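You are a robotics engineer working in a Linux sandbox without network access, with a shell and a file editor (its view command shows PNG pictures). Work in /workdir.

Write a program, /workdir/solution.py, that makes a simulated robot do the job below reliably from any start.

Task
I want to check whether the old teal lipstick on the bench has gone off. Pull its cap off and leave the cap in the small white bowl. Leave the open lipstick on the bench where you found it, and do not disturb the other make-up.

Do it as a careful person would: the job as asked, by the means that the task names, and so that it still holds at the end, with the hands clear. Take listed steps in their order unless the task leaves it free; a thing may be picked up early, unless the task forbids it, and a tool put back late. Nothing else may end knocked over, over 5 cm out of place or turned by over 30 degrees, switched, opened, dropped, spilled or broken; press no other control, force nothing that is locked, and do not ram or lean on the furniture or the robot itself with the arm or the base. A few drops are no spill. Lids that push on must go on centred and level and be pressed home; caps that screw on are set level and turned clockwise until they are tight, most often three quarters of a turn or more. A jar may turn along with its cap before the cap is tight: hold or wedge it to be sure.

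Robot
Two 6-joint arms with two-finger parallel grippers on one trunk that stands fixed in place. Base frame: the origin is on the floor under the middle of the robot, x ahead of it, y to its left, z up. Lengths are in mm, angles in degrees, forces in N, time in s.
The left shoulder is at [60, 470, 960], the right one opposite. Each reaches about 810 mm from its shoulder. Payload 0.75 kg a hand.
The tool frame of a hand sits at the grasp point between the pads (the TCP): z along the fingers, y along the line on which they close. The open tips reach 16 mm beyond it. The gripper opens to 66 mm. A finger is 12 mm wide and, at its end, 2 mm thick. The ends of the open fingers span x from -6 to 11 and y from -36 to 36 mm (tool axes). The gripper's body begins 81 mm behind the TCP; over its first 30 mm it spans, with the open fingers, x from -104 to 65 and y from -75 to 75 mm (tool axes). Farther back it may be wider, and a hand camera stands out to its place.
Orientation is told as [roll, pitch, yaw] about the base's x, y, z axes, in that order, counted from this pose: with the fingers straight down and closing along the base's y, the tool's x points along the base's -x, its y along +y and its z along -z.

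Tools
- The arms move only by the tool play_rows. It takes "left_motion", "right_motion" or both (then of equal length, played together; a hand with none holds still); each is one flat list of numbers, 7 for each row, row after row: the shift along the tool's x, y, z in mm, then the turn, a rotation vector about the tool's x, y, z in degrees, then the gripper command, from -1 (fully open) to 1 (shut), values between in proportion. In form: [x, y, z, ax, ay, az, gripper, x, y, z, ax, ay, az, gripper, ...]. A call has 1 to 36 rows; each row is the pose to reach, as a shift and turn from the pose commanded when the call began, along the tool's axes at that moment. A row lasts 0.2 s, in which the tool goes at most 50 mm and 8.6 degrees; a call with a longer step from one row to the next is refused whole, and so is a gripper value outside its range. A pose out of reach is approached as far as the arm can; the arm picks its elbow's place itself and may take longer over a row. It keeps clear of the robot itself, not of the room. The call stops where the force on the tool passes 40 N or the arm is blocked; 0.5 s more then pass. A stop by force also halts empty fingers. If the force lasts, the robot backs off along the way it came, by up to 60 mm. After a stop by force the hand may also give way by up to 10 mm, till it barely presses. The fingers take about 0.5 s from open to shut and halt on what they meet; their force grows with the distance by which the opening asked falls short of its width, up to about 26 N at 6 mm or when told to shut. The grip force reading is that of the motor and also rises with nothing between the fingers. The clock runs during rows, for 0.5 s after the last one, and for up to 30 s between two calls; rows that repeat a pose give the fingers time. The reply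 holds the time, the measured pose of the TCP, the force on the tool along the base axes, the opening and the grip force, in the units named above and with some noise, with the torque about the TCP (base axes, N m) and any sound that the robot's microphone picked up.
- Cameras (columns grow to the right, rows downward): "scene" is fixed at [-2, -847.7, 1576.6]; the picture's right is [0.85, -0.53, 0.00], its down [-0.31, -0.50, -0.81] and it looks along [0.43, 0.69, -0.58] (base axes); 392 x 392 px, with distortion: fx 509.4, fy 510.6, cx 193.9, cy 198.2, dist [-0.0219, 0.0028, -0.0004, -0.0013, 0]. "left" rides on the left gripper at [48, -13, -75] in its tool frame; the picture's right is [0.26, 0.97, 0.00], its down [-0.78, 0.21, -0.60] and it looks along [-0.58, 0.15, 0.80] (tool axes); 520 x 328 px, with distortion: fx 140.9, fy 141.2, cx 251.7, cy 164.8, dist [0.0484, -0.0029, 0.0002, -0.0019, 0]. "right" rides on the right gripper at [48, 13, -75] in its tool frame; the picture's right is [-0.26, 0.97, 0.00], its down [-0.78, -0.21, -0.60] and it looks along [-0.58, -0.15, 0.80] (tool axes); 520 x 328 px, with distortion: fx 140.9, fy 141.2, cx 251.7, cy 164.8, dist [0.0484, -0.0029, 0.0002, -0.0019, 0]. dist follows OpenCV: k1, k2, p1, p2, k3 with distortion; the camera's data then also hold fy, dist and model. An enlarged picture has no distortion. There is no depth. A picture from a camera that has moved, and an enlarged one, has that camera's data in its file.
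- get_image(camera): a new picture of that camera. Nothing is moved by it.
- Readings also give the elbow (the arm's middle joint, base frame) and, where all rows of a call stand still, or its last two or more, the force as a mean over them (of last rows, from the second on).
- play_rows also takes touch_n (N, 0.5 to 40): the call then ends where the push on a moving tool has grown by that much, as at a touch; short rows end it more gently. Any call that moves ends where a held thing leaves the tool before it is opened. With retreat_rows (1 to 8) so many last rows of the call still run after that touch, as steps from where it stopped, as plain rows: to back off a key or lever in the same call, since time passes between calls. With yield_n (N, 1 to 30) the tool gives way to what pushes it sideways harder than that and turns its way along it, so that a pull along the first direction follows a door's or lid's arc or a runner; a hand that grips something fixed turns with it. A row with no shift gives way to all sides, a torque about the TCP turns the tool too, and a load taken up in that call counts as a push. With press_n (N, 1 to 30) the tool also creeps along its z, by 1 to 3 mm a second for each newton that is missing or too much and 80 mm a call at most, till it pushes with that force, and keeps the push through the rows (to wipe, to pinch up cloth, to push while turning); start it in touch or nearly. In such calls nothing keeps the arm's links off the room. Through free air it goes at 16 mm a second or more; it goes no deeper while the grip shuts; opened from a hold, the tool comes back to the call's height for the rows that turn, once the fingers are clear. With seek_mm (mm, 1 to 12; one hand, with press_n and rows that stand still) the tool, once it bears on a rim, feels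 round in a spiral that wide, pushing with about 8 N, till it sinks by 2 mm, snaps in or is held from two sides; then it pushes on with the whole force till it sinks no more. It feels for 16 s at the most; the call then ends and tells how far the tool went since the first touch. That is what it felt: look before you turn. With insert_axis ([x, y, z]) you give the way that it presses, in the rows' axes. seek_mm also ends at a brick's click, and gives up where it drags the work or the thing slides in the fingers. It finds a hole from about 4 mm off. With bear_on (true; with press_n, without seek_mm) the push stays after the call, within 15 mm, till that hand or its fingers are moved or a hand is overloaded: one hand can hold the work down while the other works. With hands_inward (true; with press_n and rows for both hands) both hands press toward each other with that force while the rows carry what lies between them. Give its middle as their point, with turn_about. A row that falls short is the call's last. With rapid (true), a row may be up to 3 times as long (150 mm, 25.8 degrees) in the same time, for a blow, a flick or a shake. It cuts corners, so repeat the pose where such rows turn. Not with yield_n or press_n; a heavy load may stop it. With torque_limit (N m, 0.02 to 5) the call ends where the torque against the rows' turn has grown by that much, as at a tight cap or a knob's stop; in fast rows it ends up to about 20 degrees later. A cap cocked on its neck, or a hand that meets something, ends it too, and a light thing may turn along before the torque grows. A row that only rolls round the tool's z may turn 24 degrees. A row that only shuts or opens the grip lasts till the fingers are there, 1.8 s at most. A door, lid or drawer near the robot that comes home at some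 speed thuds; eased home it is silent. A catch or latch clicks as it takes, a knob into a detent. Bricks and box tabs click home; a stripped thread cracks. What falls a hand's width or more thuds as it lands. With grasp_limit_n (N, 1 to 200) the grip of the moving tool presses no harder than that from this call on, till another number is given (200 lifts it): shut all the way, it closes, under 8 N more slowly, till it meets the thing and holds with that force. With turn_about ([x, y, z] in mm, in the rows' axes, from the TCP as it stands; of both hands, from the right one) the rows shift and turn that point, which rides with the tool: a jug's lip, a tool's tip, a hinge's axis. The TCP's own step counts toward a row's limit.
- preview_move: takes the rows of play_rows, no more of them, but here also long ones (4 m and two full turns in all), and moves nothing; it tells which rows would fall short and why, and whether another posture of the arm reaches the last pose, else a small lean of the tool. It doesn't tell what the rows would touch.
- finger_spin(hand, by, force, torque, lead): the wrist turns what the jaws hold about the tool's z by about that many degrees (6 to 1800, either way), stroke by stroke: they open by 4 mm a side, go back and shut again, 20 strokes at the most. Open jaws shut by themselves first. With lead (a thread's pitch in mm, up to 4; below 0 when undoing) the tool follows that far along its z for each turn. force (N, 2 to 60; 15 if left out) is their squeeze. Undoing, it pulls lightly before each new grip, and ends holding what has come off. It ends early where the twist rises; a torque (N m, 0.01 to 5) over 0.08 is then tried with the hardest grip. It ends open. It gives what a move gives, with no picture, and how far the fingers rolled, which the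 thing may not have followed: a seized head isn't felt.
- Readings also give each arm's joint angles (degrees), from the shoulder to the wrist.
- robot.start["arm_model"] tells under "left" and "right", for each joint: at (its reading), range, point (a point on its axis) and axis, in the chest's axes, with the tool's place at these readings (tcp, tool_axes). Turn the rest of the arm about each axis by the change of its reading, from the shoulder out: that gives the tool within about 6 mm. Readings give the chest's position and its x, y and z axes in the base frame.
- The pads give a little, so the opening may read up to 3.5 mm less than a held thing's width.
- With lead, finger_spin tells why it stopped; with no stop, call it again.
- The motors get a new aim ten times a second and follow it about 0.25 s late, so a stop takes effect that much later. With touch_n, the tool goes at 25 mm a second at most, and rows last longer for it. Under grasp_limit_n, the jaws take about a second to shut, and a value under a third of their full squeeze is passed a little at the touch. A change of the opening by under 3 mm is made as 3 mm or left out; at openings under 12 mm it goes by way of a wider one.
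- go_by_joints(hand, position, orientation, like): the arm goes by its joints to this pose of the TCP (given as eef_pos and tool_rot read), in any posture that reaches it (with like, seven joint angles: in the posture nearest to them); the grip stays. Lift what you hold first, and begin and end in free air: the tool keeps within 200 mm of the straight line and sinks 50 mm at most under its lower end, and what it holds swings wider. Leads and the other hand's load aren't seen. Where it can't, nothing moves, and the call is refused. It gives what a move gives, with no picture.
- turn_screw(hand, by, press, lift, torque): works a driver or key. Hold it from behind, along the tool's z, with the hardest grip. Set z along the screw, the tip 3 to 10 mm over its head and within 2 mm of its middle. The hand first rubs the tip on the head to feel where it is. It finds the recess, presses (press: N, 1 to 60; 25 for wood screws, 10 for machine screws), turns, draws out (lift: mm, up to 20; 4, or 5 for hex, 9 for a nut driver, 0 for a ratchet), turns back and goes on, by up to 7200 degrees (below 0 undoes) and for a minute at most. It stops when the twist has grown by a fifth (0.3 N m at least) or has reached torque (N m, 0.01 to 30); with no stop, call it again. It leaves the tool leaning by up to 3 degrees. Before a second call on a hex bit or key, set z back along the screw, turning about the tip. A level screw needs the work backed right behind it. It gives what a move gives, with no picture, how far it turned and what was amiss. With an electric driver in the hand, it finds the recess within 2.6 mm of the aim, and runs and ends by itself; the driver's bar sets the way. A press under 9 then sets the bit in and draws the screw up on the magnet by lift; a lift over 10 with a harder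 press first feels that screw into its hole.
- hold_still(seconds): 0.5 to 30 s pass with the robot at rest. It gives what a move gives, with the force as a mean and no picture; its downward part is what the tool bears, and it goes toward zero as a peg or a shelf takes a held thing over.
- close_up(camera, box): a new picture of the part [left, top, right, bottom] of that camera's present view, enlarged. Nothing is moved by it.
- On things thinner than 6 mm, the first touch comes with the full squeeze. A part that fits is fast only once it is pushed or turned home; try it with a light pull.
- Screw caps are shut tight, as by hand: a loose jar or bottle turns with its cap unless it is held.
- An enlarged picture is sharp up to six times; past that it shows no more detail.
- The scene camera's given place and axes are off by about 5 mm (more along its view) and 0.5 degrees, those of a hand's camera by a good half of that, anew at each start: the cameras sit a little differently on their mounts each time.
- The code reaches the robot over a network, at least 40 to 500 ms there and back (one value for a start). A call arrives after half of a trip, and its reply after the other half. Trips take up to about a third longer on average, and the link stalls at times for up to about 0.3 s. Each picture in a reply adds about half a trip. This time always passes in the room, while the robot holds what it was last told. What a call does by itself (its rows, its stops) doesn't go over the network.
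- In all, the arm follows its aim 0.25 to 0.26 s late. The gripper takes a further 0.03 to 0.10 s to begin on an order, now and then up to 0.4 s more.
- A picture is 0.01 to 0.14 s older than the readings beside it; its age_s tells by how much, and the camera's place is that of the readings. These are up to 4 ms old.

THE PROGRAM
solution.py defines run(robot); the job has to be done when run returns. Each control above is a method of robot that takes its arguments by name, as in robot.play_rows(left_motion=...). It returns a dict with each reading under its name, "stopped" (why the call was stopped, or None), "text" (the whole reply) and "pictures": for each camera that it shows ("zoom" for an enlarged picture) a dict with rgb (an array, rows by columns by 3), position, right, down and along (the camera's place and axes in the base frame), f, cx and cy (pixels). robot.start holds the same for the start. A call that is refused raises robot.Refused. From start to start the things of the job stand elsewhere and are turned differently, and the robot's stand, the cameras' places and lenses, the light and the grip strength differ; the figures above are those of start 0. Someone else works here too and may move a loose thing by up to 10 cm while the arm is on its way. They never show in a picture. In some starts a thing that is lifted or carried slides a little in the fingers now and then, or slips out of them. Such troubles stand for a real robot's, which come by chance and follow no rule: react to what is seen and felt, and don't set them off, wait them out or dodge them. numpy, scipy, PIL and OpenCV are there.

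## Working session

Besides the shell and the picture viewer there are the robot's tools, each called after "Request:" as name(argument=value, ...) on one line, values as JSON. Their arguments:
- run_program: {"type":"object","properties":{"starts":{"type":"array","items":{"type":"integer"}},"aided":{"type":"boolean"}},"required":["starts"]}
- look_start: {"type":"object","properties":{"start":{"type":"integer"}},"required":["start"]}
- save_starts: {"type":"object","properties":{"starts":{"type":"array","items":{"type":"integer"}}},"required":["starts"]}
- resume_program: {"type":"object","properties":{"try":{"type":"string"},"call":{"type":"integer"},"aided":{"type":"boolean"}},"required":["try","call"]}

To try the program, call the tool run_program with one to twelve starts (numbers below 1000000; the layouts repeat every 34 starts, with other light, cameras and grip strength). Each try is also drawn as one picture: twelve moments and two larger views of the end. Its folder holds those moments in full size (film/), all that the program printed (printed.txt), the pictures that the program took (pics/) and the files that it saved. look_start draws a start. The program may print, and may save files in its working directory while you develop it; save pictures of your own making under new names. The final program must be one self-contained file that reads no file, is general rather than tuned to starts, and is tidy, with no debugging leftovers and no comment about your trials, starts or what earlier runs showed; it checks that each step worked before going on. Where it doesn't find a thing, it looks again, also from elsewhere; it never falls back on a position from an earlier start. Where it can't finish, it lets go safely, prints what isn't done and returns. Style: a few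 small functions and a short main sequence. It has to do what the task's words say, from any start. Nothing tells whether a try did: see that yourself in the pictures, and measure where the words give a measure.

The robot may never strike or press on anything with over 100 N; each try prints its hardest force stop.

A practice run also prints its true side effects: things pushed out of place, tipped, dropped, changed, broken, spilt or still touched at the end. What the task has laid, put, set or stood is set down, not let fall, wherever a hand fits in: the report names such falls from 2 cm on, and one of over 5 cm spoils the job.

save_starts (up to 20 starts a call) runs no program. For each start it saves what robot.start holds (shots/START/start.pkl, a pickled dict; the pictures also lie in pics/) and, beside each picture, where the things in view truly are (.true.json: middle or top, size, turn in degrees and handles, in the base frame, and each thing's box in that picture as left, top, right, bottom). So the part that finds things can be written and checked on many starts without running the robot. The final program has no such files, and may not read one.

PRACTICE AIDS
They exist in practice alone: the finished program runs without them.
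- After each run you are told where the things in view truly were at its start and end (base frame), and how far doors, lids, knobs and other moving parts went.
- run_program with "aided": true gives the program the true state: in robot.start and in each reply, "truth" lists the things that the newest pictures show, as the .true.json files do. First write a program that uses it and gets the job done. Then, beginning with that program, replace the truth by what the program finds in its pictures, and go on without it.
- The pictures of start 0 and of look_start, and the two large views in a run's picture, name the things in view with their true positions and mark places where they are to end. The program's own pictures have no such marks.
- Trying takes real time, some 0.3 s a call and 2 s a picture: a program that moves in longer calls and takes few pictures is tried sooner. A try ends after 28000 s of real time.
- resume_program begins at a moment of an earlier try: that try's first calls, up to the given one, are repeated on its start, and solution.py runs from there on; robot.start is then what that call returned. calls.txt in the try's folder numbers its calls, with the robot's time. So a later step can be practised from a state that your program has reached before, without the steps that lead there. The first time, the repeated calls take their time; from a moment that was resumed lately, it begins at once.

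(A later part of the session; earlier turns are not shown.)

```bash
cd /workdir && ls && cat tools/build.sh && wc -l src/* && cat src/10_vision.py src/20_find.py
```

```text
__pycache__
pics
runs
shots
solution.py
src
start0
tools
view
#!/bin/bash
cd /workdir
if [ "$1" = final ]; then cat src/[1-8]*.py > solution.py; else cat src/[1-9]*.py > solution.py; fi
python -m py_compile solution.py && wc -l solution.py
  147 src/10_vision.py
   93 src/20_find.py
  172 src/30_arm.py
  193 src/40_main.py
  136 src/90_dev.py
    3 src/91_starts.py
   10 src/95_faults.py
  754 total
"""Pull the cap off the standing teal lipstick and leave it in the white bowl.

The right hand takes the cap, the left one holds the base down on the bench.
Each hand finds its way with its own camera, since the arms' readings are only
roughly true.
"""
import cv2
import numpy as np
from scipy.ndimage import gaussian_filter1d, map_coordinates
from scipy.optimize import least_squares
from scipy.spatial.transform import Rotation

UP = np.array([0.0, 0.0, 1.0])
BENCH = 735.0                               # rough height, refined by the hand cameras
RADIUS, LENGTH, CAP = 11.0, 75.0, 46.0      # the lipstick, and its cap's length
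BAND = (25.0, 27.6)                         # heights of the orange band's edges
BOWL_RADIUS, BOWL_HEIGHT, BOWL_FLOOR = 49.5, 41.0, 6.0
# Outline of a fingertip as its hand's camera sees it: x, y beyond the half opening, z.
FINGER = np.array([[13.7, 13.0, -9.0], [8.5, 2.0, 16.0], [8.5, 1.0, 16.0],
                   [-2.5, 1.0, 16.0], [-11.8, 3.5, -9.0]])
TIP = np.array([8.5, 0.0, 16.0])            # the lower corner of the fingertips, in tool axes
OPEN = 66.0
BASE_HOLD, CAP_HOLD, HOVER = 6, 59, 112     # heights of the fingertips over the bench
SHARED = np.array([520.0, 0.0, BENCH])      # the middle of what both hands reach
LOOKOUTS = SHARED + [[0, -160, 0], [110, -280, 0], [-90, -300, 0], [70, -30, 0], [-40, -40, 0]]


def unit(v):
    return v / np.linalg.norm(v)


def turn(rotvec):
    return Rotation.from_rotvec(rotvec, degrees=True).as_matrix()


def turn_between(old, new):
    return Rotation.from_matrix(new @ old.T).as_rotvec(degrees=True)


def heading(axes):
    return unit(axes[:, 2] * [1, 1, 0])


def azimuth(v):
    return np.degrees(np.arctan2(v[1], v[0]))


def project(pic, points):
    """Pixel places of points given in the base frame; NaN behind the camera."""
    d = points - pic["position"]
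    depth = d @ pic["along"]
    depth = np.where(depth > 10, depth, np.nan)
    x, y = d @ pic["right"] / depth, d @ pic["down"] / depth
    k1, k2, p1, p2, _ = pic.get("dist", np.zeros(5))
    r2 = np.minimum(x * x + y * y, 6)
    gain = 1 + k1 * r2 + k2 * r2 ** 2
    u = x * gain + 2 * p1 * x * y + p2 * (r2 + 2 * x * x)
    v = y * gain + 2 * p2 * x * y + p1 * (r2 + 2 * y * y)
    return np.stack([pic["cx"] + pic["f"] * u, pic["cy"] + pic.get("fy", pic["f"]) * v], -1)


def sample(image, uv, outside=np.nan):
    uv = np.nan_to_num(uv, nan=-9)
    return map_coordinates(image, [uv[..., 1], uv[..., 0]], order=1, cval=outside)


def ramp(value, low, high):
    return np.clip((value - low) / (high - low), 0, 1)


def pixels_per_mm(pic, point):
    return pic["f"] / max((point - pic["position"]) @ pic["along"], 30)


def box_round(pic, points):
    """The part of the picture that holds these points."""
    size = np.array(pic["rgb"].shape[1::-1])
    pixels = np.clip(np.nan_to_num(project(pic, points)), 0, size)
    low, high = pixels.min(0), pixels.max(0)
    half = size * np.clip(np.max((high - low) / size) / 2, 0.09, 0.45)
    middle = np.clip((low + high) / 2, half + 1, size - half - 1)
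    return np.r_[middle - half, middle + half].round().tolist()


def tube_outline(eye, foot, axis, length, seam=False):
    """The outline of a lipstick-sized tube from eye; its last 14 points are the top or seam."""
    height = (eye - foot) @ axis
    toward = eye - foot - height * axis
    limb = np.arccos(RADIUS / max(np.linalg.norm(toward), RADIUS + 1))
    toward = unit(toward)
    near = np.linspace(-1, 1, 14) * 0.8 * limb
    far = np.pi - np.linspace(-1, 1, 14) * 0.85 * (np.pi - limb)
    side = np.linspace(2, length - 2, 16)
    angle = np.r_[np.full(16, -limb), near if height > 0 else -far, np.full(16, limb),
                  far[::-1] if height > length and not seam else near[::-1]]
    level = np.r_[side[::-1], np.zeros(14), side, np.full(14, length)]
    spokes = np.outer(np.cos(angle), toward) + np.outer(np.sin(angle), np.cross(axis, toward))
    return foot + RADIUS * spokes + np.outer(level, axis)


def lipstick_outlines(eye, foot, axis, height):
    """The outlines of the teal parts below and above the orange band, up to that height."""
    upper = tube_outline(eye, foot + BAND[1] * axis, axis, height - BAND[1])
    return [tube_outline(eye, foot, axis, BAND[0], seam=True),
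            upper if height == LENGTH else upper[:-14]]


def find_edges(image, curve, reach):
    """Along each outward normal of a convex curve, find the best dark-to-light step."""
    normal = np.gradient(curve, axis=0)[:, ::-1] * [1, -1]
    normal /= np.linalg.norm(normal, axis=1, keepdims=True) + 1e-9
    normal *= np.sign(np.sum(normal * (curve - np.nanmean(curve, 0)), 1, keepdims=True))
    steps = np.arange(-reach - 2, reach + 2, 0.25)
    profile = sample(image, curve[:, None] + steps[:, None] * normal[:, None])
    slope = np.nan_to_num(gaussian_filter1d(profile, 4, order=1) * 4)
    best = np.argmax(slope * np.exp(-0.5 * (steps / (1.5 * reach)) ** 2), 1)
    return np.c_[curve + steps[best, None] * normal, normal, slope[np.arange(len(best)), best]]


def fit_outline(pic, image, curves, guess, spread, reach):
    """Fit curves(x) to the image's edges. Gives x and the share of the outline that matches."""
    def misfit(x):
        places = project(pic, np.vstack(curves(x)))
        return np.nan_to_num(np.sum((places - edges[:, :2]) * edges[:, 2:4], 1), nan=99)

    x = guess = np.array(guess, float)
    for span in np.geomspace(max(reach, 3), 2.5, 6):
        edges = np.vstack([find_edges(image, project(pic, c), span) for c in curves(x)])
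        weight = ramp(edges[:, 4], 1, 8)
        x = least_squares(lambda y: np.r_[weight * np.arctan(3 * misfit(y) / span) * span / 3,
                                          (y - guess) / spread], x, max_nfev=15).x
    return x, np.mean((np.abs(misfit(x)) < 1.5) & (edges[:, 4] > 2))


def without_print(pic, near):
    """The red channel with thin light lines taken out, so that dark things have clean edges."""
    size = 2 * int(0.65 * pixels_per_mm(pic, near) + 1) + 1
    disc = cv2.getStructuringElement(cv2.MORPH_ELLIPSE, (size, size))
    return cv2.morphologyEx(pic["rgb"][..., 0], cv2.MORPH_OPEN, disc).astype(float)


def finger_outlines(position, axes, opening):
    """The outlines of both fingertips of a hand, in the base frame."""
    along = np.r_[np.linspace(0, 0.95, 12), np.linspace(2.1, 2.9, 8), np.linspace(3.05, 4, 12)]
    edge = np.stack([np.interp(along, range(len(FINGER)), c) for c in FINGER.T], 1)
    edge[:, 1] += opening / 2
    return [position + (edge * [1, side, 1]) @ axes.T for side in (-1, 1)]


def colour_maps(pic):
    """How teal, how dark and how white each pixel is beside the bench's wood, from 0 to 1."""
    rgb = cv2.GaussianBlur(pic["rgb"].astype(np.float32), (0, 0), 0.8)
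    light = rgb[rgb[..., 0] >= np.median(rgb[..., 0])] + 1
    warmth = light[:, 0] / light[:, 2]
    wood = np.median(light[warmth >= np.median(warmth)], 0)
    r, g, b = np.log((rgb / wood + 0.05) / 1.05).transpose(2, 0, 1)
    dark = ramp(-np.minimum(r, b), 0.45, 0.8)
    teal = ramp(np.minimum(2 * g - r - b, 2 * (g - r)), 0.04, 0.15) * ramp(g - b, 0.4, 0.25) * dark
    return teal, dark, ramp(b - r, 0.03, 0.1) * ramp(b, -0.15, 0.1)


def grid(centre, half, step, levels=(0,)):
    across = np.arange(-half, half + 1, step)
    return centre + np.stack(np.meshgrid(across, across, levels), -1).reshape(-1, 3)


def contrast(pic, image, inside, outside):
    """For each candidate, the image's mean at its inner points less that at its outer ones."""
    return (sample(image, project(pic, inside), 0).mean(1)
            - sample(image, project(pic, outside), 0.5).mean(1))


def spot_tube(pic, middles, axes, length):
    """The likeliest of these places and axes for a teal tube: its score up to 1, middle, axis."""
    teal, dark, _ = colour_maps(pic)
    middles = middles[sample(cv2.blur(teal, (3, 3)), project(pic, middles), 0) > 0.2]
    view = middles - pic["position"]
    view /= np.linalg.norm(view, axis=1, keepdims=True)
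    best = 0.0, None, None
    for axis in axes if len(middles) else []:
        side = np.cross(view, axis)
        side /= np.linalg.norm(side, axis=1, keepdims=True) + 1e-9
        tip = length / 2 * axis + (RADIUS * np.abs(view @ axis) + 6)[:, None] * np.cross(side, view)
        spine = [middles + t * length * axis for t in np.linspace(-0.42, 0.42, 6)]
        inside = np.stack([p + s * side for p in spine for s in (-6, 0, 6)], 1)
        outside = np.stack([p + s * side for p in spine for s in (-17, 17)]
                           + [middles + tip, middles - tip] * 2, 1)
        score = contrast(pic, (teal + dark) / 2, inside, outside)
        if score.max() > best[0]:
            best = score.max(), middles[np.argmax(score)], axis
    return best


def spot_lipstick(pic, near, half, levels=(0,)):
    """The foot of the standing, capped lipstick, or None."""
    score, middle, _ = spot_tube(pic, grid(near + LENGTH / 2 * UP, half, 3, levels), [UP], LENGTH)
    return middle - LENGTH / 2 * UP if score > 0.5 else None


def spot_cap(pic, near, half, lipstick):
    """The middle and axis of the loose cap, lying or standing on the bench, or None for both."""
    feet = grid(near, half, 3)
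    feet = feet[np.linalg.norm((feet - lipstick)[:, :2], axis=1) > 30]
    score, middle, axis = max(spot_tube(pic, feet + RADIUS * UP, ring(1, 24)[:12], CAP),
                              spot_tube(pic, feet + CAP / 2 * UP, [UP], CAP), key=lambda s: s[0])
    return (middle, axis) if score > 0.55 else (None, None)


def shows_tube(pic, end, length):
    """Whether an upright teal part of that length begins at this point."""
    middles = grid(end + length / 2 * UP, 12, 3, (-5, 0, 5))
    return spot_tube(pic, middles, [UP], abs(length))[0] > 0.45


def ring(radius, count=16):
    angle = np.linspace(0, 2 * np.pi, count, endpoint=False)
    return radius * np.c_[np.cos(angle), np.sin(angle), np.zeros(count)]


def measure_bowl(pic, near, half):
    """The white bowl's foot, by its rim, where white gives way to warm colours; or None."""
    _, dark, white = colour_maps(pic)
    white = np.maximum(white, dark / 2)             # a hand or the cap may hide part of it
    rims = grid(near + BOWL_HEIGHT * UP, half, 4, (-6, 6))
    rims = rims[sample(cv2.blur(white, (5, 5)), project(pic, rims), 0) > 0.3][:, None]
    inside = np.vstack([ring(20, 6), ring(BOWL_RADIUS - 7)])
    score = contrast(pic, white, rims + inside, rims + ring(BOWL_RADIUS + 9))
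    if score.max(initial=0) < 0.55:
        return None
    rim = rims[np.argmax(score), 0]
    rgb = np.log(cv2.GaussianBlur(pic["rgb"].astype(np.float32), (0, 0), 1) + 30)
    rim, match = fit_outline(pic, 200 * (rgb[..., 0] - rgb[..., 2]),
                             lambda x: [x + ring(BOWL_RADIUS, 72)], rim, [10, 10, 5],
                             10 * pixels_per_mm(pic, rim))
    return rim - BOWL_HEIGHT * UP if match > 0.35 else None


def shows_teal_in_bowl(pic, bowl):
    mouth = bowl + BOWL_HEIGHT * UP + np.vstack([ring(radius, 24) for radius in (10, 20, 30, 40)])
    return sample(colour_maps(pic)[0], project(pic, mouth), 0).mean() > 0.03
```

```bash
cd /workdir && cat src/30_arm.py src/40_main.py
```

```text
class Arm:
    """One soft arm. Its poses are its readings, set level by what its camera has seen."""
    JOINTS = [0, 1, 3, 4, 5, 6]
    WRIST = 199.7                                                   # from the wrist to the TCP
    EASY_REACH, FULL_REACH = 574, 590                               # from the shoulder to the wrist
    DEAD_BAND = np.array([0.12, 1.0, 0.33, 0.15, 0.15, 0.0])        # degrees that friction takes
    NO_ELBOW = np.array([1, 1, 0, 1, 1, 1])
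    STIFFNESS = np.array([160, 170, 300, 80, 80, 40]) * 1000.0      # N mm a radian

    def __init__(self, robot, name, slope):
        self.robot, self.name = robot, name
        self.slope = self.least_slope = slope       # of the fingers, in degrees below level
        self.bench, self.over_load = BENCH, 0       # over_load: tips over a held thing's underside
        self.model = {key: np.array(value, float)
                      for key, value in robot.start["arm_model"][name].items()}
        self.chest = np.array(robot.start["chest position"], float)
        self.shoulder = self.chest + self.model["point"][1]
        self.side = 1 if name == "left" else -1
        self.eye = np.array([48.0, -13.0 * self.side, -75.0])
        self.tilt = np.eye(3)
        self.opening = OPEN
        self.note(robot.start)
        self.command = self.rest = self.angles
        self.lens = robot.start["pictures"][name]
        self.sight = {key: self.axes.T @ self.lens[key] for key in ("right", "down", "along")}

    def note(self, reply):
        self.position = np.array(reply[f"{self.name}_eef_pos"], float)
        rotation = Rotation.from_euler("xyz", reply[f"{self.name}_tool_rot"], degrees=True)
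        self.read_axes = rotation.as_matrix() * [-1, 1, -1]
        self.width = reply[f"{self.name}_gripper_width"]
        self.text = reply["text"]
        angles = np.array(reply[f"{self.name}_joint angles"], float)[self.JOINTS]
        self.angles = self.solve(angles, self.position, self.read_axes)

    @property
    def axes(self):
        return self.tilt @ self.read_axes

    def kinematics(self, angles):
        """The tool's position and axes at these joint angles, and their Jacobian."""
        rotation, shift, hinges, pivots = np.eye(3), np.zeros(3), [], []
        for angle, j in zip(angles, self.JOINTS):
            axis, point = unit(self.model["axis"][j]), self.model["point"][j]
            hinges.append(rotation @ axis)
            pivots.append(rotation @ point + shift)
            rotation = rotation @ turn(axis * (angle - self.model["at"][j]))
            shift = pivots[-1] - rotation @ point
        tcp = rotation @ self.model["tcp"] + shift
        jacobian = np.c_[np.radians(np.cross(hinges, tcp - np.array(pivots))), hinges].T
        axes = rotation @ Rotation.from_matrix(self.model["tool_axes"].T).as_matrix()
        return tcp + self.chest, axes, jacobian

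    def solve(self, angles, position, axes, free=1):
        for _ in range(8):
            at, turned, jacobian = self.kinematics(angles)
            jacobian *= free
            error = np.r_[position - at, turn_between(turned, axes)]
            angles = angles + np.linalg.solve(jacobian.T @ jacobian + 1e-3 * np.eye(6),
                                              jacobian.T @ error)
        return angles

    def play(self, aims):
        """Take the joints' command through these angles. False if the arm was stopped."""
        origin, frame, _ = self.kinematics(self.command)
        lead_in = np.linspace(self.command, aims[0], int(np.abs(aims[0] - self.command).max() / 2) + 2)
        rows = [[*frame.T @ (position - origin), *frame.T @ turn_between(frame, axes),
                 1 - 2 * self.opening / OPEN]
                for position, axes, _ in map(self.kinematics, [*lead_in[1:-1], *aims, aims[-1]])]
        reply = self.robot.play_rows(**{f"{self.name}_motion": np.ravel(rows).tolist()})
        self.note(reply)
        self.command = self.angles if reply["stopped"] else aims[-1]
        return not reply["stopped"]

    def move(self, position, axes=None, pace=20, free=1):
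        """Go in a straight line by the free joints, each one's command leading by its dead band."""
        way = position - self.position
        spin = np.zeros(3) if axes is None else turn_between(self.axes, axes)
        count = int(np.clip(max(np.linalg.norm(way) / pace, np.linalg.norm(spin) / 4), 2, 29)) + 1
        angles, aims, band = self.angles, [], self.DEAD_BAND * free
        lead = np.clip(self.command - angles, -band, band)
        for share in np.sin(np.linspace(0, np.pi / 2, count + 1)[1:]) ** 2:
            at, turned = self.position + share * way, self.tilt.T @ turn(share * spin) @ self.axes
            wrist = self.wrist(at, turned)
            at = at - wrist * max(0, 1 - self.FULL_REACH / np.linalg.norm(wrist))
            before, angles = angles, self.solve(angles, at, turned, free)
            lead = np.clip(lead + np.clip(15 * (angles - before), -band, band), -band, band)
            aims.append(angles + lead)
        arrived = self.play(aims)
        self.rest = self.angles
        self.command = self.angles + lead * arrived
        return arrived

    def wrist(self, position, axes):
        return position - self.WRIST * axes[:, 2] - self.shoulder

    def first_in_reach(self, tips, ways):
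        """The pose with the fingertips there, by the first azimuth and slope in easy reach."""
        turns = [turn(way * UP) @ turn([0, slope - 90, 0]) * [-1, 1, -1] for way, slope in ways]
        return min(((tips - axes @ TIP, axes) for axes in turns),
                   key=lambda pose: max(np.linalg.norm(self.wrist(*pose)), self.EASY_REACH))

    def pose_over(self, foot, height):
        """The pose with the fingertips so high over foot, from the arm's own side."""
        slopes = [*range(self.slope, self.least_slope, -5), self.least_slope]
        return self.first_in_reach(foot + height * UP, [
            (-self.side * way, slope) for slope in slopes for way in range(85, 20, -5)])

    def pose_from_above(self, point, axis, height):
        """A steep pose so high over the bench at point, with the jaws across this axis."""
        outward = azimuth(point - self.shoulder)
        off = 0 if axis[2] else (azimuth(axis) - outward + 89.9) % 180 - 89.9
        return self.first_in_reach(np.r_[point[:2], self.bench + height], [
            (outward + off - np.clip(off, -slack, slack), slope)
            for slope, slack in ((75, 0), (65, 0), (60, 15), (55, 25), (50, 25), (45, 25))])

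    def hover(self, foot, height, back, pace=20):
        position, axes = self.pose_over(foot, height)
        self.move(position - back * heading(axes), axes, pace)

    def let_go(self, opening=OPEN):
        """Open the hand, and take it straight up and then back."""
        self.grip(opening)
        self.move(self.position + 30 * UP, pace=10)
        high = np.r_[self.position[:2], max(self.position[2], BENCH + 130)]
        self.move(high - 60 * heading(self.axes))

    def nudge(self, shift):
        """Shift the fingertips a little across their length by the wrist alone."""
        axes = turn(np.degrees(np.cross(self.axes[:, 2], shift) / self.WRIST)) @ self.axes
        self.move(self.position + self.WRIST * (axes - self.axes)[:, 2], axes)

    def push(self, force):
        """Wind the joints up so that the hand, held where it last came to rest, pushes upward."""
        levers = np.degrees(self.kinematics(self.rest)[2][2])
        return self.play([self.rest + np.degrees(levers * force / self.STIFFNESS)])

    def grip(self, opening):
        self.opening = opening
        self.play([self.command])

    def holds(self):
        return 2 * RADIUS - 5 < self.width < 2 * RADIUS + 3

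    def camera(self, pic):
        return {**pic, "position": self.position + self.axes @ self.eye,
                **{key: self.axes @ axis for key, axis in self.sight.items()}}

    def look(self, points=None):
        """A picture by the hand's camera, enlarged to the given points."""
        if points is None:
            return self.camera(self.robot.get_image(camera=self.name)["pictures"][self.name])
        box = box_round(self.camera(self.lens), points)
        return self.camera(self.robot.close_up(camera=self.name, box=box)["pictures"]["zoom"])

    def place_eye(self, pic):
        """Correct the camera's place on the hand by where it sees the fingertips."""
        shift, match = fit_outline(
            pic, pic["rgb"][..., 0].astype(float),
            lambda x: finger_outlines(self.position + self.axes @ x, self.axes, self.width),
            np.zeros(3), 5, 9)
        if match > 0.7:
            self.eye -= shift
        return self.camera(pic)

    def level(self, point, upright):
        """Take this seen direction to be straight up. Gives the seen point's place after that."""
        fix = turn(np.degrees(np.cross(upright, UP)))
        self.tilt = fix @ self.tilt
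        return self.position + fix @ (point - self.position)


class Unfinished(Exception):
    """A step could not be done."""


def scene(robot):
    return robot.get_image(camera="scene")["pictures"]["scene"]


def measure_lipstick(arm, foot, reach, height=LENGTH):
    """Measure the standing lipstick, within reach of foot, and level the arm by it."""
    def axis(x):
        return turn(x[3] * ahead + x[4] * np.cross(UP, ahead)) @ UP

    ahead = heading(arm.axes)
    pic = arm.look(grid(foot, RADIUS + reach, 2 * (RADIUS + reach), (-reach, height + reach)))
    middle = foot + height / 2 * UP
    x, match = fit_outline(
        pic, without_print(pic, middle),
        lambda x: lipstick_outlines(pic["position"], x[:3], axis(x), height), np.r_[foot, 0, 0],
        [reach] * 3 + [3, 3 if reach > 8 else 0.3 if height == LENGTH else 0.05],
        reach * pixels_per_mm(pic, middle))
    return arm.level(x[:3], axis(x)) if match > 0.6 else None


def find_lipstick(robot, arms):
    """Hover with both hands by the lipstick. Gives its foot as each hand measures it."""
    guess = None
    for lookout in SHARED + [[0, 0, 0], [-60, -90, 0], [-60, 90, 0]] * 2:
        if guess is None:
            guess = spot_lipstick(scene(robot), SHARED, 210)
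        aim, back = (lookout, 150) if guess is None else (np.r_[guess[:2], BENCH], 65)
        leftward = aim[1] > np.mean([arm.position[1] for arm in arms])
        for arm in arms if leftward else arms[::-1]:
            arm.hover(aim, HOVER, back)
        feet = []
        for arm in arms:
            foot = spot_lipstick(arm.place_eye(arm.look()), aim, 180, (-12, -4, 4, 12))
            feet.append(None if foot is None else measure_lipstick(arm, foot, 10))
        found = [foot for foot in feet if foot is not None]
        guess = np.mean(found, 0) if found else None
        if len(found) == 2 and back == 65 and np.linalg.norm((guess - aim)[:2]) < 35:
            return feet
    raise Unfinished("the teal lipstick was not found standing on the bench")


def take(arm, foot, height):
    """Close in on the lipstick, looking after each step, and grip it so high. Gives its foot."""
    for back in (30, 12, 0, None, None, None):
        position, axes = arm.pose_over(foot, height)
        error = np.abs(axes.T @ (position - arm.position))
        if back is not None or error[2] > 3.5:
            arm.move(position - (back or 0) * axes[:, 2], axes)
        elif error[1] > 1.2 or error[0] > 2:
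            arm.nudge(position - arm.position)
        else:
            break
        foot = measure_lipstick(arm, foot, 8 if back == 30 else 4, min(height + 39, LENGTH))
        if foot is None:
            return None
    if np.linalg.norm(arm.pose_over(foot, height)[0] - arm.position) > 8:
        return None
    arm.grip(0)
    arm.push(-2)
    return foot if arm.holds() else None


def pull_cap(left, right):
    """Pull ever harder while the left hand bears down, then draw the cap off the sleeve."""
    def gap():
        return (right.position - left.position)[2] - apart

    seated, axes, apart = right.position, right.axes, (right.position - left.position)[2]
    for force in np.arange(7, 38, 2.5):
        left.push(-max(force - 7, 3))
        if "pop" not in left.text:
            right.push(force)
        if "pop" in left.text + right.text or gap() > 8:
            break
    left.push(-3)
    for _ in range(4):
        if not (left.holds() and right.holds()):
            break
        # With the arm stretched, the elbow's friction alone would read almost as an overload.
        right.move(seated + 58 * UP, axes, pace=6, free=Arm.NO_ELBOW)
        if gap() > 51 and left.holds():
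            right.move(right.position - 80 * heading(axes))
            return True
    if not left.holds():
        left.grip(OPEN)
    if right.holds():
        right.move(seated, axes, pace=6, free=Arm.NO_ELBOW)
    return False


def open_lipstick(robot, left, right):
    """Take the cap off and leave the rest standing. Gives its foot as the left hand sees it."""
    for _ in range(4):
        left_foot, right_foot = find_lipstick(robot, (left, right))
        foot = None if take(right, right_foot, CAP_HOLD) is None else take(left, left_foot, BASE_HOLD)
        pulled = foot is not None and pull_cap(left, right)
        if not (pulled and right.holds()):
            right.let_go()
        left.let_go(50 if pulled else OPEN)
        if foot is not None and not shows_tube(left.look(), foot + LENGTH * UP, -CAP):
            right.bench, right.over_load = right_foot[2], CAP_HOLD - (LENGTH - CAP)
            return foot
        left.grip(OPEN)
    raise Unfinished("the cap did not come off the lipstick")


def search(robot, arm, spot, hint, name):
    """Hover by what spot finds, trying the hint, the scene camera and other places in turn."""
    for place in [hint, *LOOKOUTS]:
        seen = spot(scene(robot), SHARED, 330) if place is not hint or hint is None else None
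        place = seen if seen is not None else place
        if place is not None:
            place = np.r_[place[:2], arm.bench]
            arm.hover(place, HOVER, 75)
            seen = spot(arm.look(), place, 160)
            if seen is not None:
                return seen
    raise Unfinished(f"{name} was not found")


def set_in_bowl(arm, bowl):
    """Come over the bowl, look at it once more and set the cap down on its floor."""
    arm.hover(bowl, arm.over_load + BOWL_HEIGHT + 17, 15)
    seen = measure_bowl(arm.look(), bowl, 160)
    if seen is None or np.linalg.norm(seen - bowl) > 25:
        return
    for height, pace in ((BOWL_HEIGHT + 14, 20), (BOWL_FLOOR - 2, 10)):
        if arm.holds():
            arm.hover(seen, arm.over_load + height, 0, pace)
    arm.let_go(32)


def pick_up(arm, middle, spot):
    """Take the fallen cap from above, looking again on the way down."""
    arm.grip(46)
    axis = UP
    for height in (95, 90, 40):
        arm.move(*arm.pose_from_above(middle, axis, height))
        middle, seen_axis = spot(arm.look(), middle, 40)
        if middle is None:
            return
        axis = seen_axis if height == 95 else axis
    arm.over_load = 8 + 18 * axis[2]
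    arm.move(*arm.pose_from_above(middle, axis, arm.over_load - 10), pace=8)
    arm.grip(0)
    arm.move(arm.position + 100 * UP, pace=12)
    arm.slope = round(np.degrees(np.arcsin(-arm.axes[2, 2])))


def stow_cap(robot, arm, foot):
    """Bring the cap into the bowl, and take it up again wherever else it gets to."""
    def spot_loose_cap(pic, near, half):
        return spot_cap(pic, np.r_[near[:2], arm.bench], half, foot)

    bowl = measure_bowl(robot.start["pictures"]["scene"], SHARED, 330)
    for _ in range(8):
        lost_at = arm.position
        bowl = search(robot, arm, measure_bowl, bowl, "the white bowl")
        if arm.holds():
            set_in_bowl(arm, bowl)
        elif shows_teal_in_bowl(arm.look(), bowl):
            return
        else:
            middle = search(robot, arm, lambda *view: spot_loose_cap(*view)[0], None, "the fallen cap")
            pick_up(arm, middle, spot_loose_cap)
    raise Unfinished("the cap could not be put in the bowl")


def give_up(left, right):
    """Set down what is held, and take the hands away."""
    if right.holds() and not left.holds():
        right.move(np.r_[right.position[:2], right.bench + right.over_load + 13], pace=10)
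    for arm in (right, left):
        arm.let_go()


def run(robot):
    left, right = Arm(robot, "left", 42), Arm(robot, "right", 35)
    try:
        foot = open_lipstick(robot, left, right)
        left.hover(foot, HOVER, 150)
        stow_cap(robot, right, foot)
        if not shows_tube(left.look(), foot, BAND[1]):
            print("Not done: the open lipstick no longer stands where it was found.")
    except (Unfinished, robot.Refused) as trouble:
        give_up(left, right)
        print(f"Not done: {trouble}.")
```

```bash
cd /workdir && cat src/90_dev.py src/95_faults.py; head -c 600 src/91_starts.py; cat tools/tail.sh tools/show.sh; ls runs | tail -20
```

```text
# ---- development only ----
import pickle as _pk
np.set_printoptions(precision=1, suppress=True, linewidth=200)
_run, _fit, _LOG, _N = run, fit_outline, [], [0]


_F, _print, _SEEN = open("log.txt", "w"), print, {}


def print(*a, **k):
    _print(*a, **k, file=_F, flush=True)
    if any(w in " ".join(map(str, a)) for w in ("SLIP", "stopped in", "thud", "Not done", "EVENT")):
        _print(" ".join(map(str, a))[:200])


def _tru(r):
    out = []
    for t in r.get("truth") or []:
        if (t["name"] in ("lipstick", "lipstick cap") and min(t["size"]) >= 21.5 and max(t["size"]) < 70) or t["name"] == "small bowl":
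            key = t["name"]
            if key != "lipstick cap" and np.linalg.norm(np.subtract(t["centre"], _SEEN.setdefault(key, t["centre"]))) > 8:
                print("EVENT", key, _SEEN[key], t["centre"]); _SEEN[key] = t["centre"]
            out.append(f"{t['name'].split()[-1]}{t['centre']} t{t.get('tilt')} z{t.get('foot_top_z')}")
    return " ".join(out).replace(".0", "")


_PLAN = []


def _fault(who, k):
    """Practice only: open the fingers for a moment in the n-th call that matches."""
    for f in _PLAN:
        if isinstance(f[0], str) and who.startswith(f[0]) and f[1] + "_motion" in k:
            f[2] -= 1
            if f[2] == 0:
                rows = np.reshape(k[f[1] + "_motion"], (-1, 7))
                i = int(f[3] * (len(rows) - 1))
                rows = np.vstack([rows] + [rows[-1:]] * 4)
                rows[i:i + 3, 6] = -0.05
                k[f[1] + "_motion"] = rows.ravel().tolist()
                print("EVENT test drop", who)


class _Spy:
    def __init__(s, robot):
        s.r, s.start, s.Refused, s.n = robot, robot.start, robot.Refused, 0

    def __getattr__(s, name):
        def call(**k):
            import sys
            f = sys._getframe(1); who = []
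            while f and f.f_code.co_name != "run":
                who.append(f.f_code.co_name); f = f.f_back
            who = "<".join(w for w in who if w not in ("play", "_m", "_l", "_p"))
            _fault(who, k)
            r = getattr(s.r, name)(**k)
            s.n += 1
            if name == "play_rows":
                for h in ("left", "right"):
                    if h + "_motion" in k:
                        ex = [l for l in r["text"].split("\n") if not l.startswith(("left_", "right_", "chest", "time", "left joints", "right joints"))]
                        print(f"[{s.n}] t={r['time']} {who} {h[0].upper()} p={r[h+'_eef_pos']} r={r[h+'_tool_rot']} F={r[h+'_ft_force']} w={r[h+'_gripper_width']} g={r[h+'_gripper_force']}", r["stopped"] or "", ex or "", _tru(r))
            else:
                print(f"[{s.n}] {who} {name} {k.get('camera')} {_tru(r)}")
            return r
        return call


def fit_outline(pic, image, curves, guess, spread, reach):
    x, q = _fit(pic, image, curves, guess, spread, reach)
    _N[0] += 1
    print(f"    fit{_N[0]} {x} d={x - guess} match {q:.2f}")
    v = np.ascontiguousarray(pic["rgb"][..., ::-1])
    for c, col in ((curves(np.array(guess, float)), (255, 100, 0)), (curves(x), (0, 0, 255))):
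        for u in np.clip(np.nan_to_num(project(pic, np.vstack(c))), -9, 999):
            cv2.circle(v, (int(round(u[0])), int(round(u[1]))), 0, col, -1)
    cv2.imwrite("fit%02d.png" % _N[0], v)
    return x, q


_move, _look, _push = Arm.move, Arm.look, Arm.push


def _m(self, position, axes=None, *a, **k):
    ok = _move(self, position, axes, *a, **k)
    print("    err", self.position - position, "" if axes is None else turn_between(axes, self.axes), "tilt", turn_between(np.eye(3), self.tilt))
    return ok


def _l(self, *a, **k):
    pic = _look(self, *a, **k)
    _LOG.append(dict(n=self.robot.n, name=self.name, pic=pic, position=self.position, axes=self.axes, width=self.width))
    return pic


def _p(self, force):
    ok = _push(self, force)
    print("    push", force)
    if _WATCH and self.name == "right":
        self.robot.get_image(camera="left")
    return ok


_st, _mb, _sh = spot_tube, measure_bowl, shows_teal_in_bowl


def spot_tube(pic, middles, axes, length):
    r = _st(pic, middles, axes, length)
    print(f"    tube{length:.0f} {r[1]} {r[2]} {r[0]:.2f}")
    return r


def measure_bowl(*a):
    r = _mb(*a)
    print("    bowl", r)
    return r


_WATCH = False
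Arm.move, Arm.look, Arm.push = _m, _l, _p


def run(robot):
    here = np.r_[robot.start["left_eef_pos"], robot.start["right_eef_pos"]]
    number = min(_STARTS, key=lambda n: np.abs(here - _STARTS[n]).sum())
    _PLAN.extend(list(f) for f in _FAULTS.get(number, []))
    print("START", _tru(robot.start), number, _PLAN)
    for f in _PLAN:
        if callable(f[0]):
            f[0](_Spy(robot), *f[1:])
    try:
        _run(_Spy(robot))
    finally:
        _pk.dump(_LOG, open("log.pkl", "wb"))


_FAULTS = {
    0: [("move<pull_cap", "right", 1, 0.4)],
    2: [("move<hover<search", "right", 1, 0.1)],
    3: [("move<hover<search", "right", 1, 0.4)],
    5: [("move<hover<set_in_bowl", "right", 1, 0.1)],
    7: [("move<hover<set_in_bowl", "right", 2, 0.5)],
    11: [("move<pull_cap", "right", 1, 0.95)],
}


_STARTS = {0: [337.1, 107.7, 1011.6, 263.4, -121.8, 1085.1], 1: [329.9, 129.4, 987.6, 321.5, -147.5, 1004.3], 2: [266.7, 115.7, 1071.3, 324.5, -142.2, 1047.8], 3: [335.7, 112.8, 1020.2, 324.0, -141.6, 1011.5], 4: [375.9, 183.3, 1013.8, 326.6, -137.7, 1034.8], 5: [326.1, 138.7, 1055.2, 324.8, -141.6, 1010.2], 6: [267.9, 111.9, 1064.6, 319.7, -151.9, 1038.7], 7: [367.7, 199.6, 982.8, 376.4, -182.5, 989.8], 8: [322.3, 147.4, 1029.0, 269.5, -107.0, 1074.3], 9: [374.2, 186.5, 994.3, 392.6, -143.3, 960.4], 10: [265.7, 116.9, 1087.0, 277.6, -84.1, 1054.6], 11: [281.7, 70.7, 1051.5, 313.8, -165.0, 1#!/bin/bash
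# log of a run from the first EVENT on, without the lipstick's truth
awk '/EVENT/{p=1} p' runs/$1/log.txt | sed -E 's/, /,/g; s/lipstick\[[^]]*\] t[0-9]+ z\[[^]]*\]//; s/bowl(\[[^]]*\]) t[0-9]+ z\[[^]]*\]/B\1/; s/ z\[[^]]*\]//; s/<stow_cap//; s/ F=\[[^]]*\]//; s/ +/ /g; s/get_image //; s/ g=[0-9.]+//' | grep -v "^ err" | head -${2:-60} | cut -c1-${3:-150}
#!/bin/bash
# compact log of a run
sed -e 's/ F=\[/ F[/; s/, /,/g; s/measure_lipstick/ml/; s/close_up //; s/get_image //' $(find runs/$1 -name log.txt) | cut -c1-${2:-190}
016_start22
016_start23
016_start24
016_start25
016_start26
016_start27
016_start28
016_start9
017_start1029
017_start2030
017_start3031
017_start4032
017_start5033
017_start6001
018_start0
018_start11
018_start2
018_start3
018_start5
018_start7
```

```bash
cd /workdir && tools/tail.sh 018_start5 70 170
```

```text
EVENT test drop move<hover<set_in_bowl
[42] t=53.9 move<hover<set_in_bowl R p=[518.3,-153.6,841.0] r=[-4.2,-51.8,88.7] w=0.0 B[525,-124,756] cap[522,-216,758] t0
[43] look<set_in_bowl right B[525,-124,756] cap[522,-216,758] t0
 fit14 [ 519.7 -127.7 772.2] d=[ 1.1 -9.4 3.5] match 0.90
 bowl [ 519.7 -127.7 731.2]
[44] t=55.3 grip<let_go<set_in_bowl R p=[519.1,-153.6,840.4] r=[-4.1,-51.6,88.7] w=32.0 B[525,-124,756] cap[522,-216,758] t0
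[45] t=56.9 move<let_go<set_in_bowl R p=[517.8,-153.0,864.7] r=[-3.1,-51.4,88.4] w=32.0 B[525,-124,756] cap[522,-216,758] t0
[46] t=58.5 move<let_go<set_in_bowl R p=[514.6,-213.9,866.8] r=[-3.2,-51.7,88.0] w=32.0 B[525,-124,756] cap[522,-216,758] t0
[47] t=59.9 move<hover<search R p=[511.9,-214.2,861.1] r=[-3.5,-51.6,87.8] w=32.0 B[525,-124,756] cap[522,-216,758] t0
[48] look<search right B[525,-124,756] cap[522,-216,758] t0
 fit15 [ 518.7 -131. 774.9] d=[ 0.1 -0.8 -2.9] match 1.00
 bowl [ 518.7 -131. 733.9]
[49] look right B[525,-124,756] cap[522,-216,758] t0
[50] scene<search scene B[525,-124,756] cap[522,-216,758] t0
 tube46 [829. 183. 741.7] [0. 1. 0.] 0.12
 tube46 [499. 0. 753.7] [0. 0. 1.] 0.40
[51] scene<search scene B[525,-124,756] cap[522,-216,758] t0
 tube46 [499. 0. 741.7] [0.3 1. 0. ] 0.28
 tube46 [499. 0. 753.7] [0. 0. 1.] 0.41
[52] t=62.1 move<hover<search R p=[512.1,-241.8,857.4] r=[-2.2,-51.4,86.9] w=32.0 B[525,-124,756] cap[522,-216,758] t0
[53] look<search right B[525,-124,756] cap[522,-216,758] t0
 tube46 [ 519. -194. 741.7] [0.3 1. 0. ] 0.80
 tube46 [ 516. -215. 753.7] [0. 0. 1.] 0.82
[54] t=63.4 grip<pick_up R p=[511.8,-241.8,857.7] r=[-2.1,-51.4,86.9] w=46.0 B[525,-124,756] cap[522,-216,758] t0
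[55] t=67.7 move<pick_up R p=[521.5,-214.9,846.2] r=[-4.3,-14.9,30.3] w=46.0 B[525,-124,756] cap[522,-216,758] t0
[56] look<pick_up right B[525,-124,756] cap[522,-216,758] t0
 tube46 [ 533. -204. 741.7] [1. 0.3 0. ] 0.65
 tube46 [ 524. -204. 753.7] [0. 0. 1.] 0.75
[57] t=69.2 move<pick_up R p=[527.0,-201.8,838.0] r=[-4.1,-14.4,30.6] w=46.0 B[525,-124,756] cap[522,-216,758] t0
[58] look<pick_up right B[525,-124,756] cap[522,-216,758] t0
 tube46 [ 532. -202. 741.7] [1. 0. 0.] 0.60
 tube46 [ 529. -205. 753.7] [0. 0. 1.] 0.73
[59] t=70.8 move<pick_up R p=[533.1,-202.3,788.6] r=[-3.9,-14.7,30.6] w=46.0 B[525,-124,756] cap[522,-216,758] t0
[60] look<pick_up right B[525,-124,756] cap[522,-216,758] t0
 tube46 [ 546. -206. 741.7] [1. 0. 0.] 0.69
 tube46 [ 534. -206. 753.7] [0. 0. 1.] 0.84
[61] t=72.6 move<pick_up R p=[536.8,-204.6,765.6] r=[-4.0,-14.8,30.3] w=46.0 B[525,-124,756] cap[522,-216,758] t0
[62] t=74.3 grip<pick_up R p=[537.2,-204.7,765.1] r=[-3.7,-14.8,30.2] w=15.0 B[525,-124,756] cap[522,-217,759] t3
[63] t=77.0 move<pick_up R p=[535.3,-203.7,859.0] r=[-3.3,-14.1,30.0] w=15.0 B[525,-124,756] cap[520,-216,853] t3
[64] t=80.6 move<hover<search R p=[515.1,-201.9,865.5] r=[-2.6,-11.9,85.0] w=15.0 B[525,-124,756] cap[514,-222,861] t2
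[65] look<search right B[525,-124,756] cap[514,-222,861] t2
 bowl None
[66] scene<search scene B[525,-124,756] cap[514,-222,861] t2
 bowl None
[67] t=82.4 move<hover<search R p=[512.6,-231.1,857.2] r=[-1.3,-11.1,85.6] w=15.0 B[525,-124,756] cap[511,-251,853] t2
[68] look<search right B[525,-124,756] cap[511,-251,853] t2
 bowl None
[69] scene<search scene B[525,-124,756] cap[511,-251,853] t2
 bowl None
[70] t=85.0 move<hover<search R p=[595.9,-340.0,861.3] r=[-3.1,-13.3,61.2] w=15.0 B[525,-124,756] cap[587,-357,855] t2
[71] look<search right B[525,-124,756] cap[587,-357,855] t2
 bowl None
[72] scene<search scene B[525,-124,756] cap[587,-357,855] t2
 fit16 [ 528. -141.2 786.1] d=[2. 0.8 4.1] match 1.00
 bowl [ 528. -141.2 745.1]
[73] t=87.8 move<hover<search R p=[521.6,-212.9,857.5] r=[-1.5,-11.4,84.9] w=15.0 B[525,-124,756] cap[520,-233,853] t2
[74] look<search right B[525,-124,756] cap[520,-233,853] t2
 bowl None
[75] scene<search scene B[525,-124,756] cap[520,-233,853] t2
 bowl None
[76] t=90.8 move<hover<search R p=[552.8,-97.6,865.1] r=[-4.2,-38.0,62.7] w=15.0 B[525,-124,756] cap[548,-112,853] t24
[77] look<search right B[525,-124,756] cap[548,-112,853] t24
 bowl None
[78] scene<search scene B[525,-124,756] cap[548,-112,852] t24
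 bowl None
[79] t=93.8 move<hover<search R p=[473.9,-111.6,859.2] r=[-2.1,-11.3,85.5] w=14.8 B[525,-124,756] cap[473,-133,856] t3
[80] look<search right B[525,-124,756] cap[473,-133,856] t3
 fit17 [ 521. -117.7 779.9] d=[1. 2.3 2.2] match 0.88
 bowl [ 521. -117.7 738.9]
[81] look right B[525,-124,756] cap[473,-133,856] t3
```

```bash
cd /workdir && tools/tail.sh 018_start3 80 170
```

```text
EVENT test drop move<hover<search
[38] t=50.1 move<hover<search R p=[584.2,-305.2,880.6] r=[7.2,-57.7,78.6] w=0.0 ['heard: thud'] B[599,-216,756] cap[514,-161,746] t90
[39] look<search right B[599,-216,756] cap[514,-161,746] t90
 fit12 [ 615. -225.8 793.4] d=[-5.4 -2.7 -1.5] match 0.65
 bowl [ 615. -225.8 752.4]
[40] look right B[599,-216,756] cap[514,-161,746] t90
[41] scene<search scene B[599,-216,756] cap[514,-161,746] t90
 tube46 [829. 138. 758.9] [0.3 1. 0. ] 0.17
 tube46 [811. 120. 770.9] [0. 0. 1.] 0.08
[42] scene<search scene B[599,-216,756] cap[514,-161,746] t90
 tube46 [829. 138. 758.9] [0.3 1. 0. ] 0.16
 tube46 [811. 120. 770.9] [0. 0. 1.] 0.08
[43] t=52.7 move<hover<search R p=[511.6,-243.9,873.6] r=[7.7,-56.5,78.8] w=0.0 B[599,-216,756] cap[514,-161,746] t90
[44] look<search right B[599,-216,756] cap[514,-161,746] t90
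 tube46 [ 540. -158. 758.9] [0.7 0.7 0. ] 0.83
 tube46 [567. -2. 770.9] [0. 0. 1.] 0.54
[45] t=54.2 grip<pick_up R p=[511.4,-244.0,873.8] r=[7.6,-56.4,79.0] w=46.0 B[599,-216,756] cap[514,-161,746] t90
[46] t=58.4 move<pick_up R p=[545.2,-157.0,860.9] r=[3.5,-12.9,32.7] w=46.0 B[599,-216,756] cap[514,-161,746] t90
[47] look<pick_up right B[599,-216,756] cap[514,-161,746] t90
 tube46 [ 515. -162. 758.9] [0.9 0.5 0. ] 0.95
 tube46 [ 512. -165. 770.9] [0. 0. 1.] 0.95
[48] t=60.1 move<pick_up R p=[513.2,-163.1,851.5] r=[3.8,-12.5,32.8] w=46.0 B[599,-216,756] cap[514,-161,746] t90
[49] look<pick_up right B[599,-216,756] cap[514,-161,746] t90
 tube46 [ 511. -166. 758.9] [0.9 0.5 0. ] 0.97
 tube46 [ 505. -169. 770.9] [0. 0. 1.] 0.96
[50] t=61.7 move<pick_up R p=[515.3,-161.7,811.0] r=[4.5,-13.4,32.7] w=46.0 B[599,-216,756] cap[514,-161,746] t90
[51] look<pick_up right B[599,-216,756] cap[514,-161,746] t90
 tube46 [ 513. -167. 758.9] [0.9 0.5 0. ] 0.92
 tube46 [ 501. -173. 770.9] [0. 0. 1.] 0.95
[52] t=63.6 move<pick_up R p=[505.9,-171.1,781.0] r=[4.2,-13.1,32.9] w=46.0 B[599,-216,756] cap[514,-161,746] t90
[53] t=64.8 grip<pick_up R p=[505.4,-171.3,780.1] r=[4.1,-13.1,32.9] w=0.0 B[599,-216,756] cap[514,-161,746] t90
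[54] t=67.4 move<pick_up R p=[504.6,-173.5,875.3] r=[3.9,-13.0,33.1] w=0.0 B[599,-216,756] cap[514,-161,746] t90
[55] t=69.3 move<hover<search R p=[565.0,-273.2,881.2] r=[4.8,-14.3,43.8] w=0.0 B[599,-216,756] cap[514,-161,746] t90
[56] look<search right B[599,-216,756] cap[514,-161,746] t90
 fit13 [ 600.3 -221.9 783.9] d=[ 5.3 -0.1 1. ] match 0.81
 bowl [ 600.3 -221.9 742.9]
[57] look right B[599,-216,756] cap[514,-161,746] t90
[58] scene<search scene B[599,-216,756] cap[514,-161,746] t90
 tube46 [ 508. -174. 758.9] [0.7 0.7 0. ] 0.84
 tube46 [ 502. -183. 770.9] [0. 0. 1.] 0.74
[59] t=72.6 move<hover<search R p=[501.1,-244.4,875.2] r=[4.6,-16.5,83.6] w=0.0 B[599,-216,756] cap[514,-161,746] t90
[60] look<search right B[599,-216,756] cap[514,-161,746] t90
 tube46 [ 519. -175. 758.9] [1. 0.3 0. ] 0.54
 tube46 [ 510. -187. 770.9] [0. 0. 1.] 0.49
[61] scene<search scene B[599,-216,756] cap[514,-161,746] t90
 tube46 [ 505. -174. 758.9] [0.7 0.7 0. ] 0.81
 tube46 [ 502. -183. 770.9] [0. 0. 1.] 0.72
[62] t=74.2 move<hover<search R p=[498.2,-244.9,878.5] r=[4.2,-17.0,83.9] w=0.0 B[599,-216,756] cap[514,-161,746] t90
[63] look<search right B[599,-216,756] cap[514,-161,746] t90
 tube46 [ 519. -175. 758.9] [1. 0.3 0. ] 0.58
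 tube46 [ 510. -187. 770.9] [0. 0. 1.] 0.53
[64] t=75.5 grip<pick_up R p=[498.2,-245.0,878.8] r=[4.2,-17.0,83.9] w=46.4 B[599,-216,756] cap[514,-161,746] t90
[65] t=79.1 move<pick_up R p=[523.5,-174.0,862.2] r=[3.9,-13.2,32.0] w=46.4 B[599,-216,756] cap[514,-161,746] t90
[66] look<pick_up right B[599,-216,756] cap[514,-161,746] t90
 tube46 [ 512. -167. 758.9] [0.9 0.5 0. ] 0.96
 tube46 [ 506. -170. 770.9] [0. 0. 1.] 0.99
[67] t=80.7 move<pick_up R p=[508.2,-167.7,852.3] r=[4.1,-12.6,32.8] w=46.4 B[599,-216,756] cap[514,-161,746] t90
[68] look<pick_up right B[599,-216,756] cap[514,-161,746] t90
 tube46 [ 511. -168. 758.9] [0.9 0.5 0. ] 0.98
 tube46 [ 502. -171. 770.9] [0. 0. 1.] 0.97
[69] t=82.4 move<pick_up R p=[513.8,-165.9,807.6] r=[4.2,-12.8,32.8] w=46.4 B[599,-216,756] cap[514,-161,746] t90
[70] look<pick_up right B[599,-216,756] cap[514,-161,746] t90
 tube46 [ 513. -169. 758.9] [0.9 0.5 0. ] 0.87
 tube46 [ 498. -175. 770.9] [0. 0. 1.] 0.94
[71] t=84.1 move<pick_up R p=[503.7,-171.7,783.5] r=[4.0,-13.6,32.9] w=46.4 B[599,-216,756] cap[514,-161,746] t90
[72] t=85.3 grip<pick_up R p=[503.1,-171.4,782.6] r=[4.0,-13.6,32.9] w=0.0 B[599,-216,756] cap[514,-161,746] t90
[73] t=87.9 move<pick_up R p=[502.3,-171.9,878.3] r=[4.0,-13.3,33.4] w=0.0 B[599,-216,756] cap[514,-161,746] t90
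[74] t=90.5 move<hover<search R p=[575.8,-287.6,879.8] r=[5.0,-16.3,68.2] w=0.0 B[599,-216,756] cap[514,-161,746] t90
[75] look<search right B[599,-216,756] cap[514,-161,746] t90
 fit14 [ 602.9 -221.6 785.5] d=[2.6 0.4 2.7] match 0.71
 bowl [ 602.9 -221.6 744.5]
[76] look right B[599,-216,756] cap[514,-161,746] t90
[77] scene<search scene B[599,-216,756] cap[514,-161,746] t90
 tube46 [ 508. -174. 758.9] [0.7 0.7 0. ] 0.94
 tube46 [ 502. -183. 770.9] [0. 0. 1.] 0.83
[78] t=92.9 move<hover<search R p=[500.4,-245.2,874.9] r=[4.4,-16.7,83.9] w=0.0 B[599,-216,756] cap[514,-161,746] t90
[79] look<search right B[599,-216,756] cap[514,-161,746] t90
 tube46 [ 522. -175. 758.9] [1. 0.3 0. ] 0.52
 tube46 [ 510. -178. 770.9] [0. 0. 1.] 0.52
[80] scene<search scene B[599,-216,756] cap[514,-161,746] t90
```

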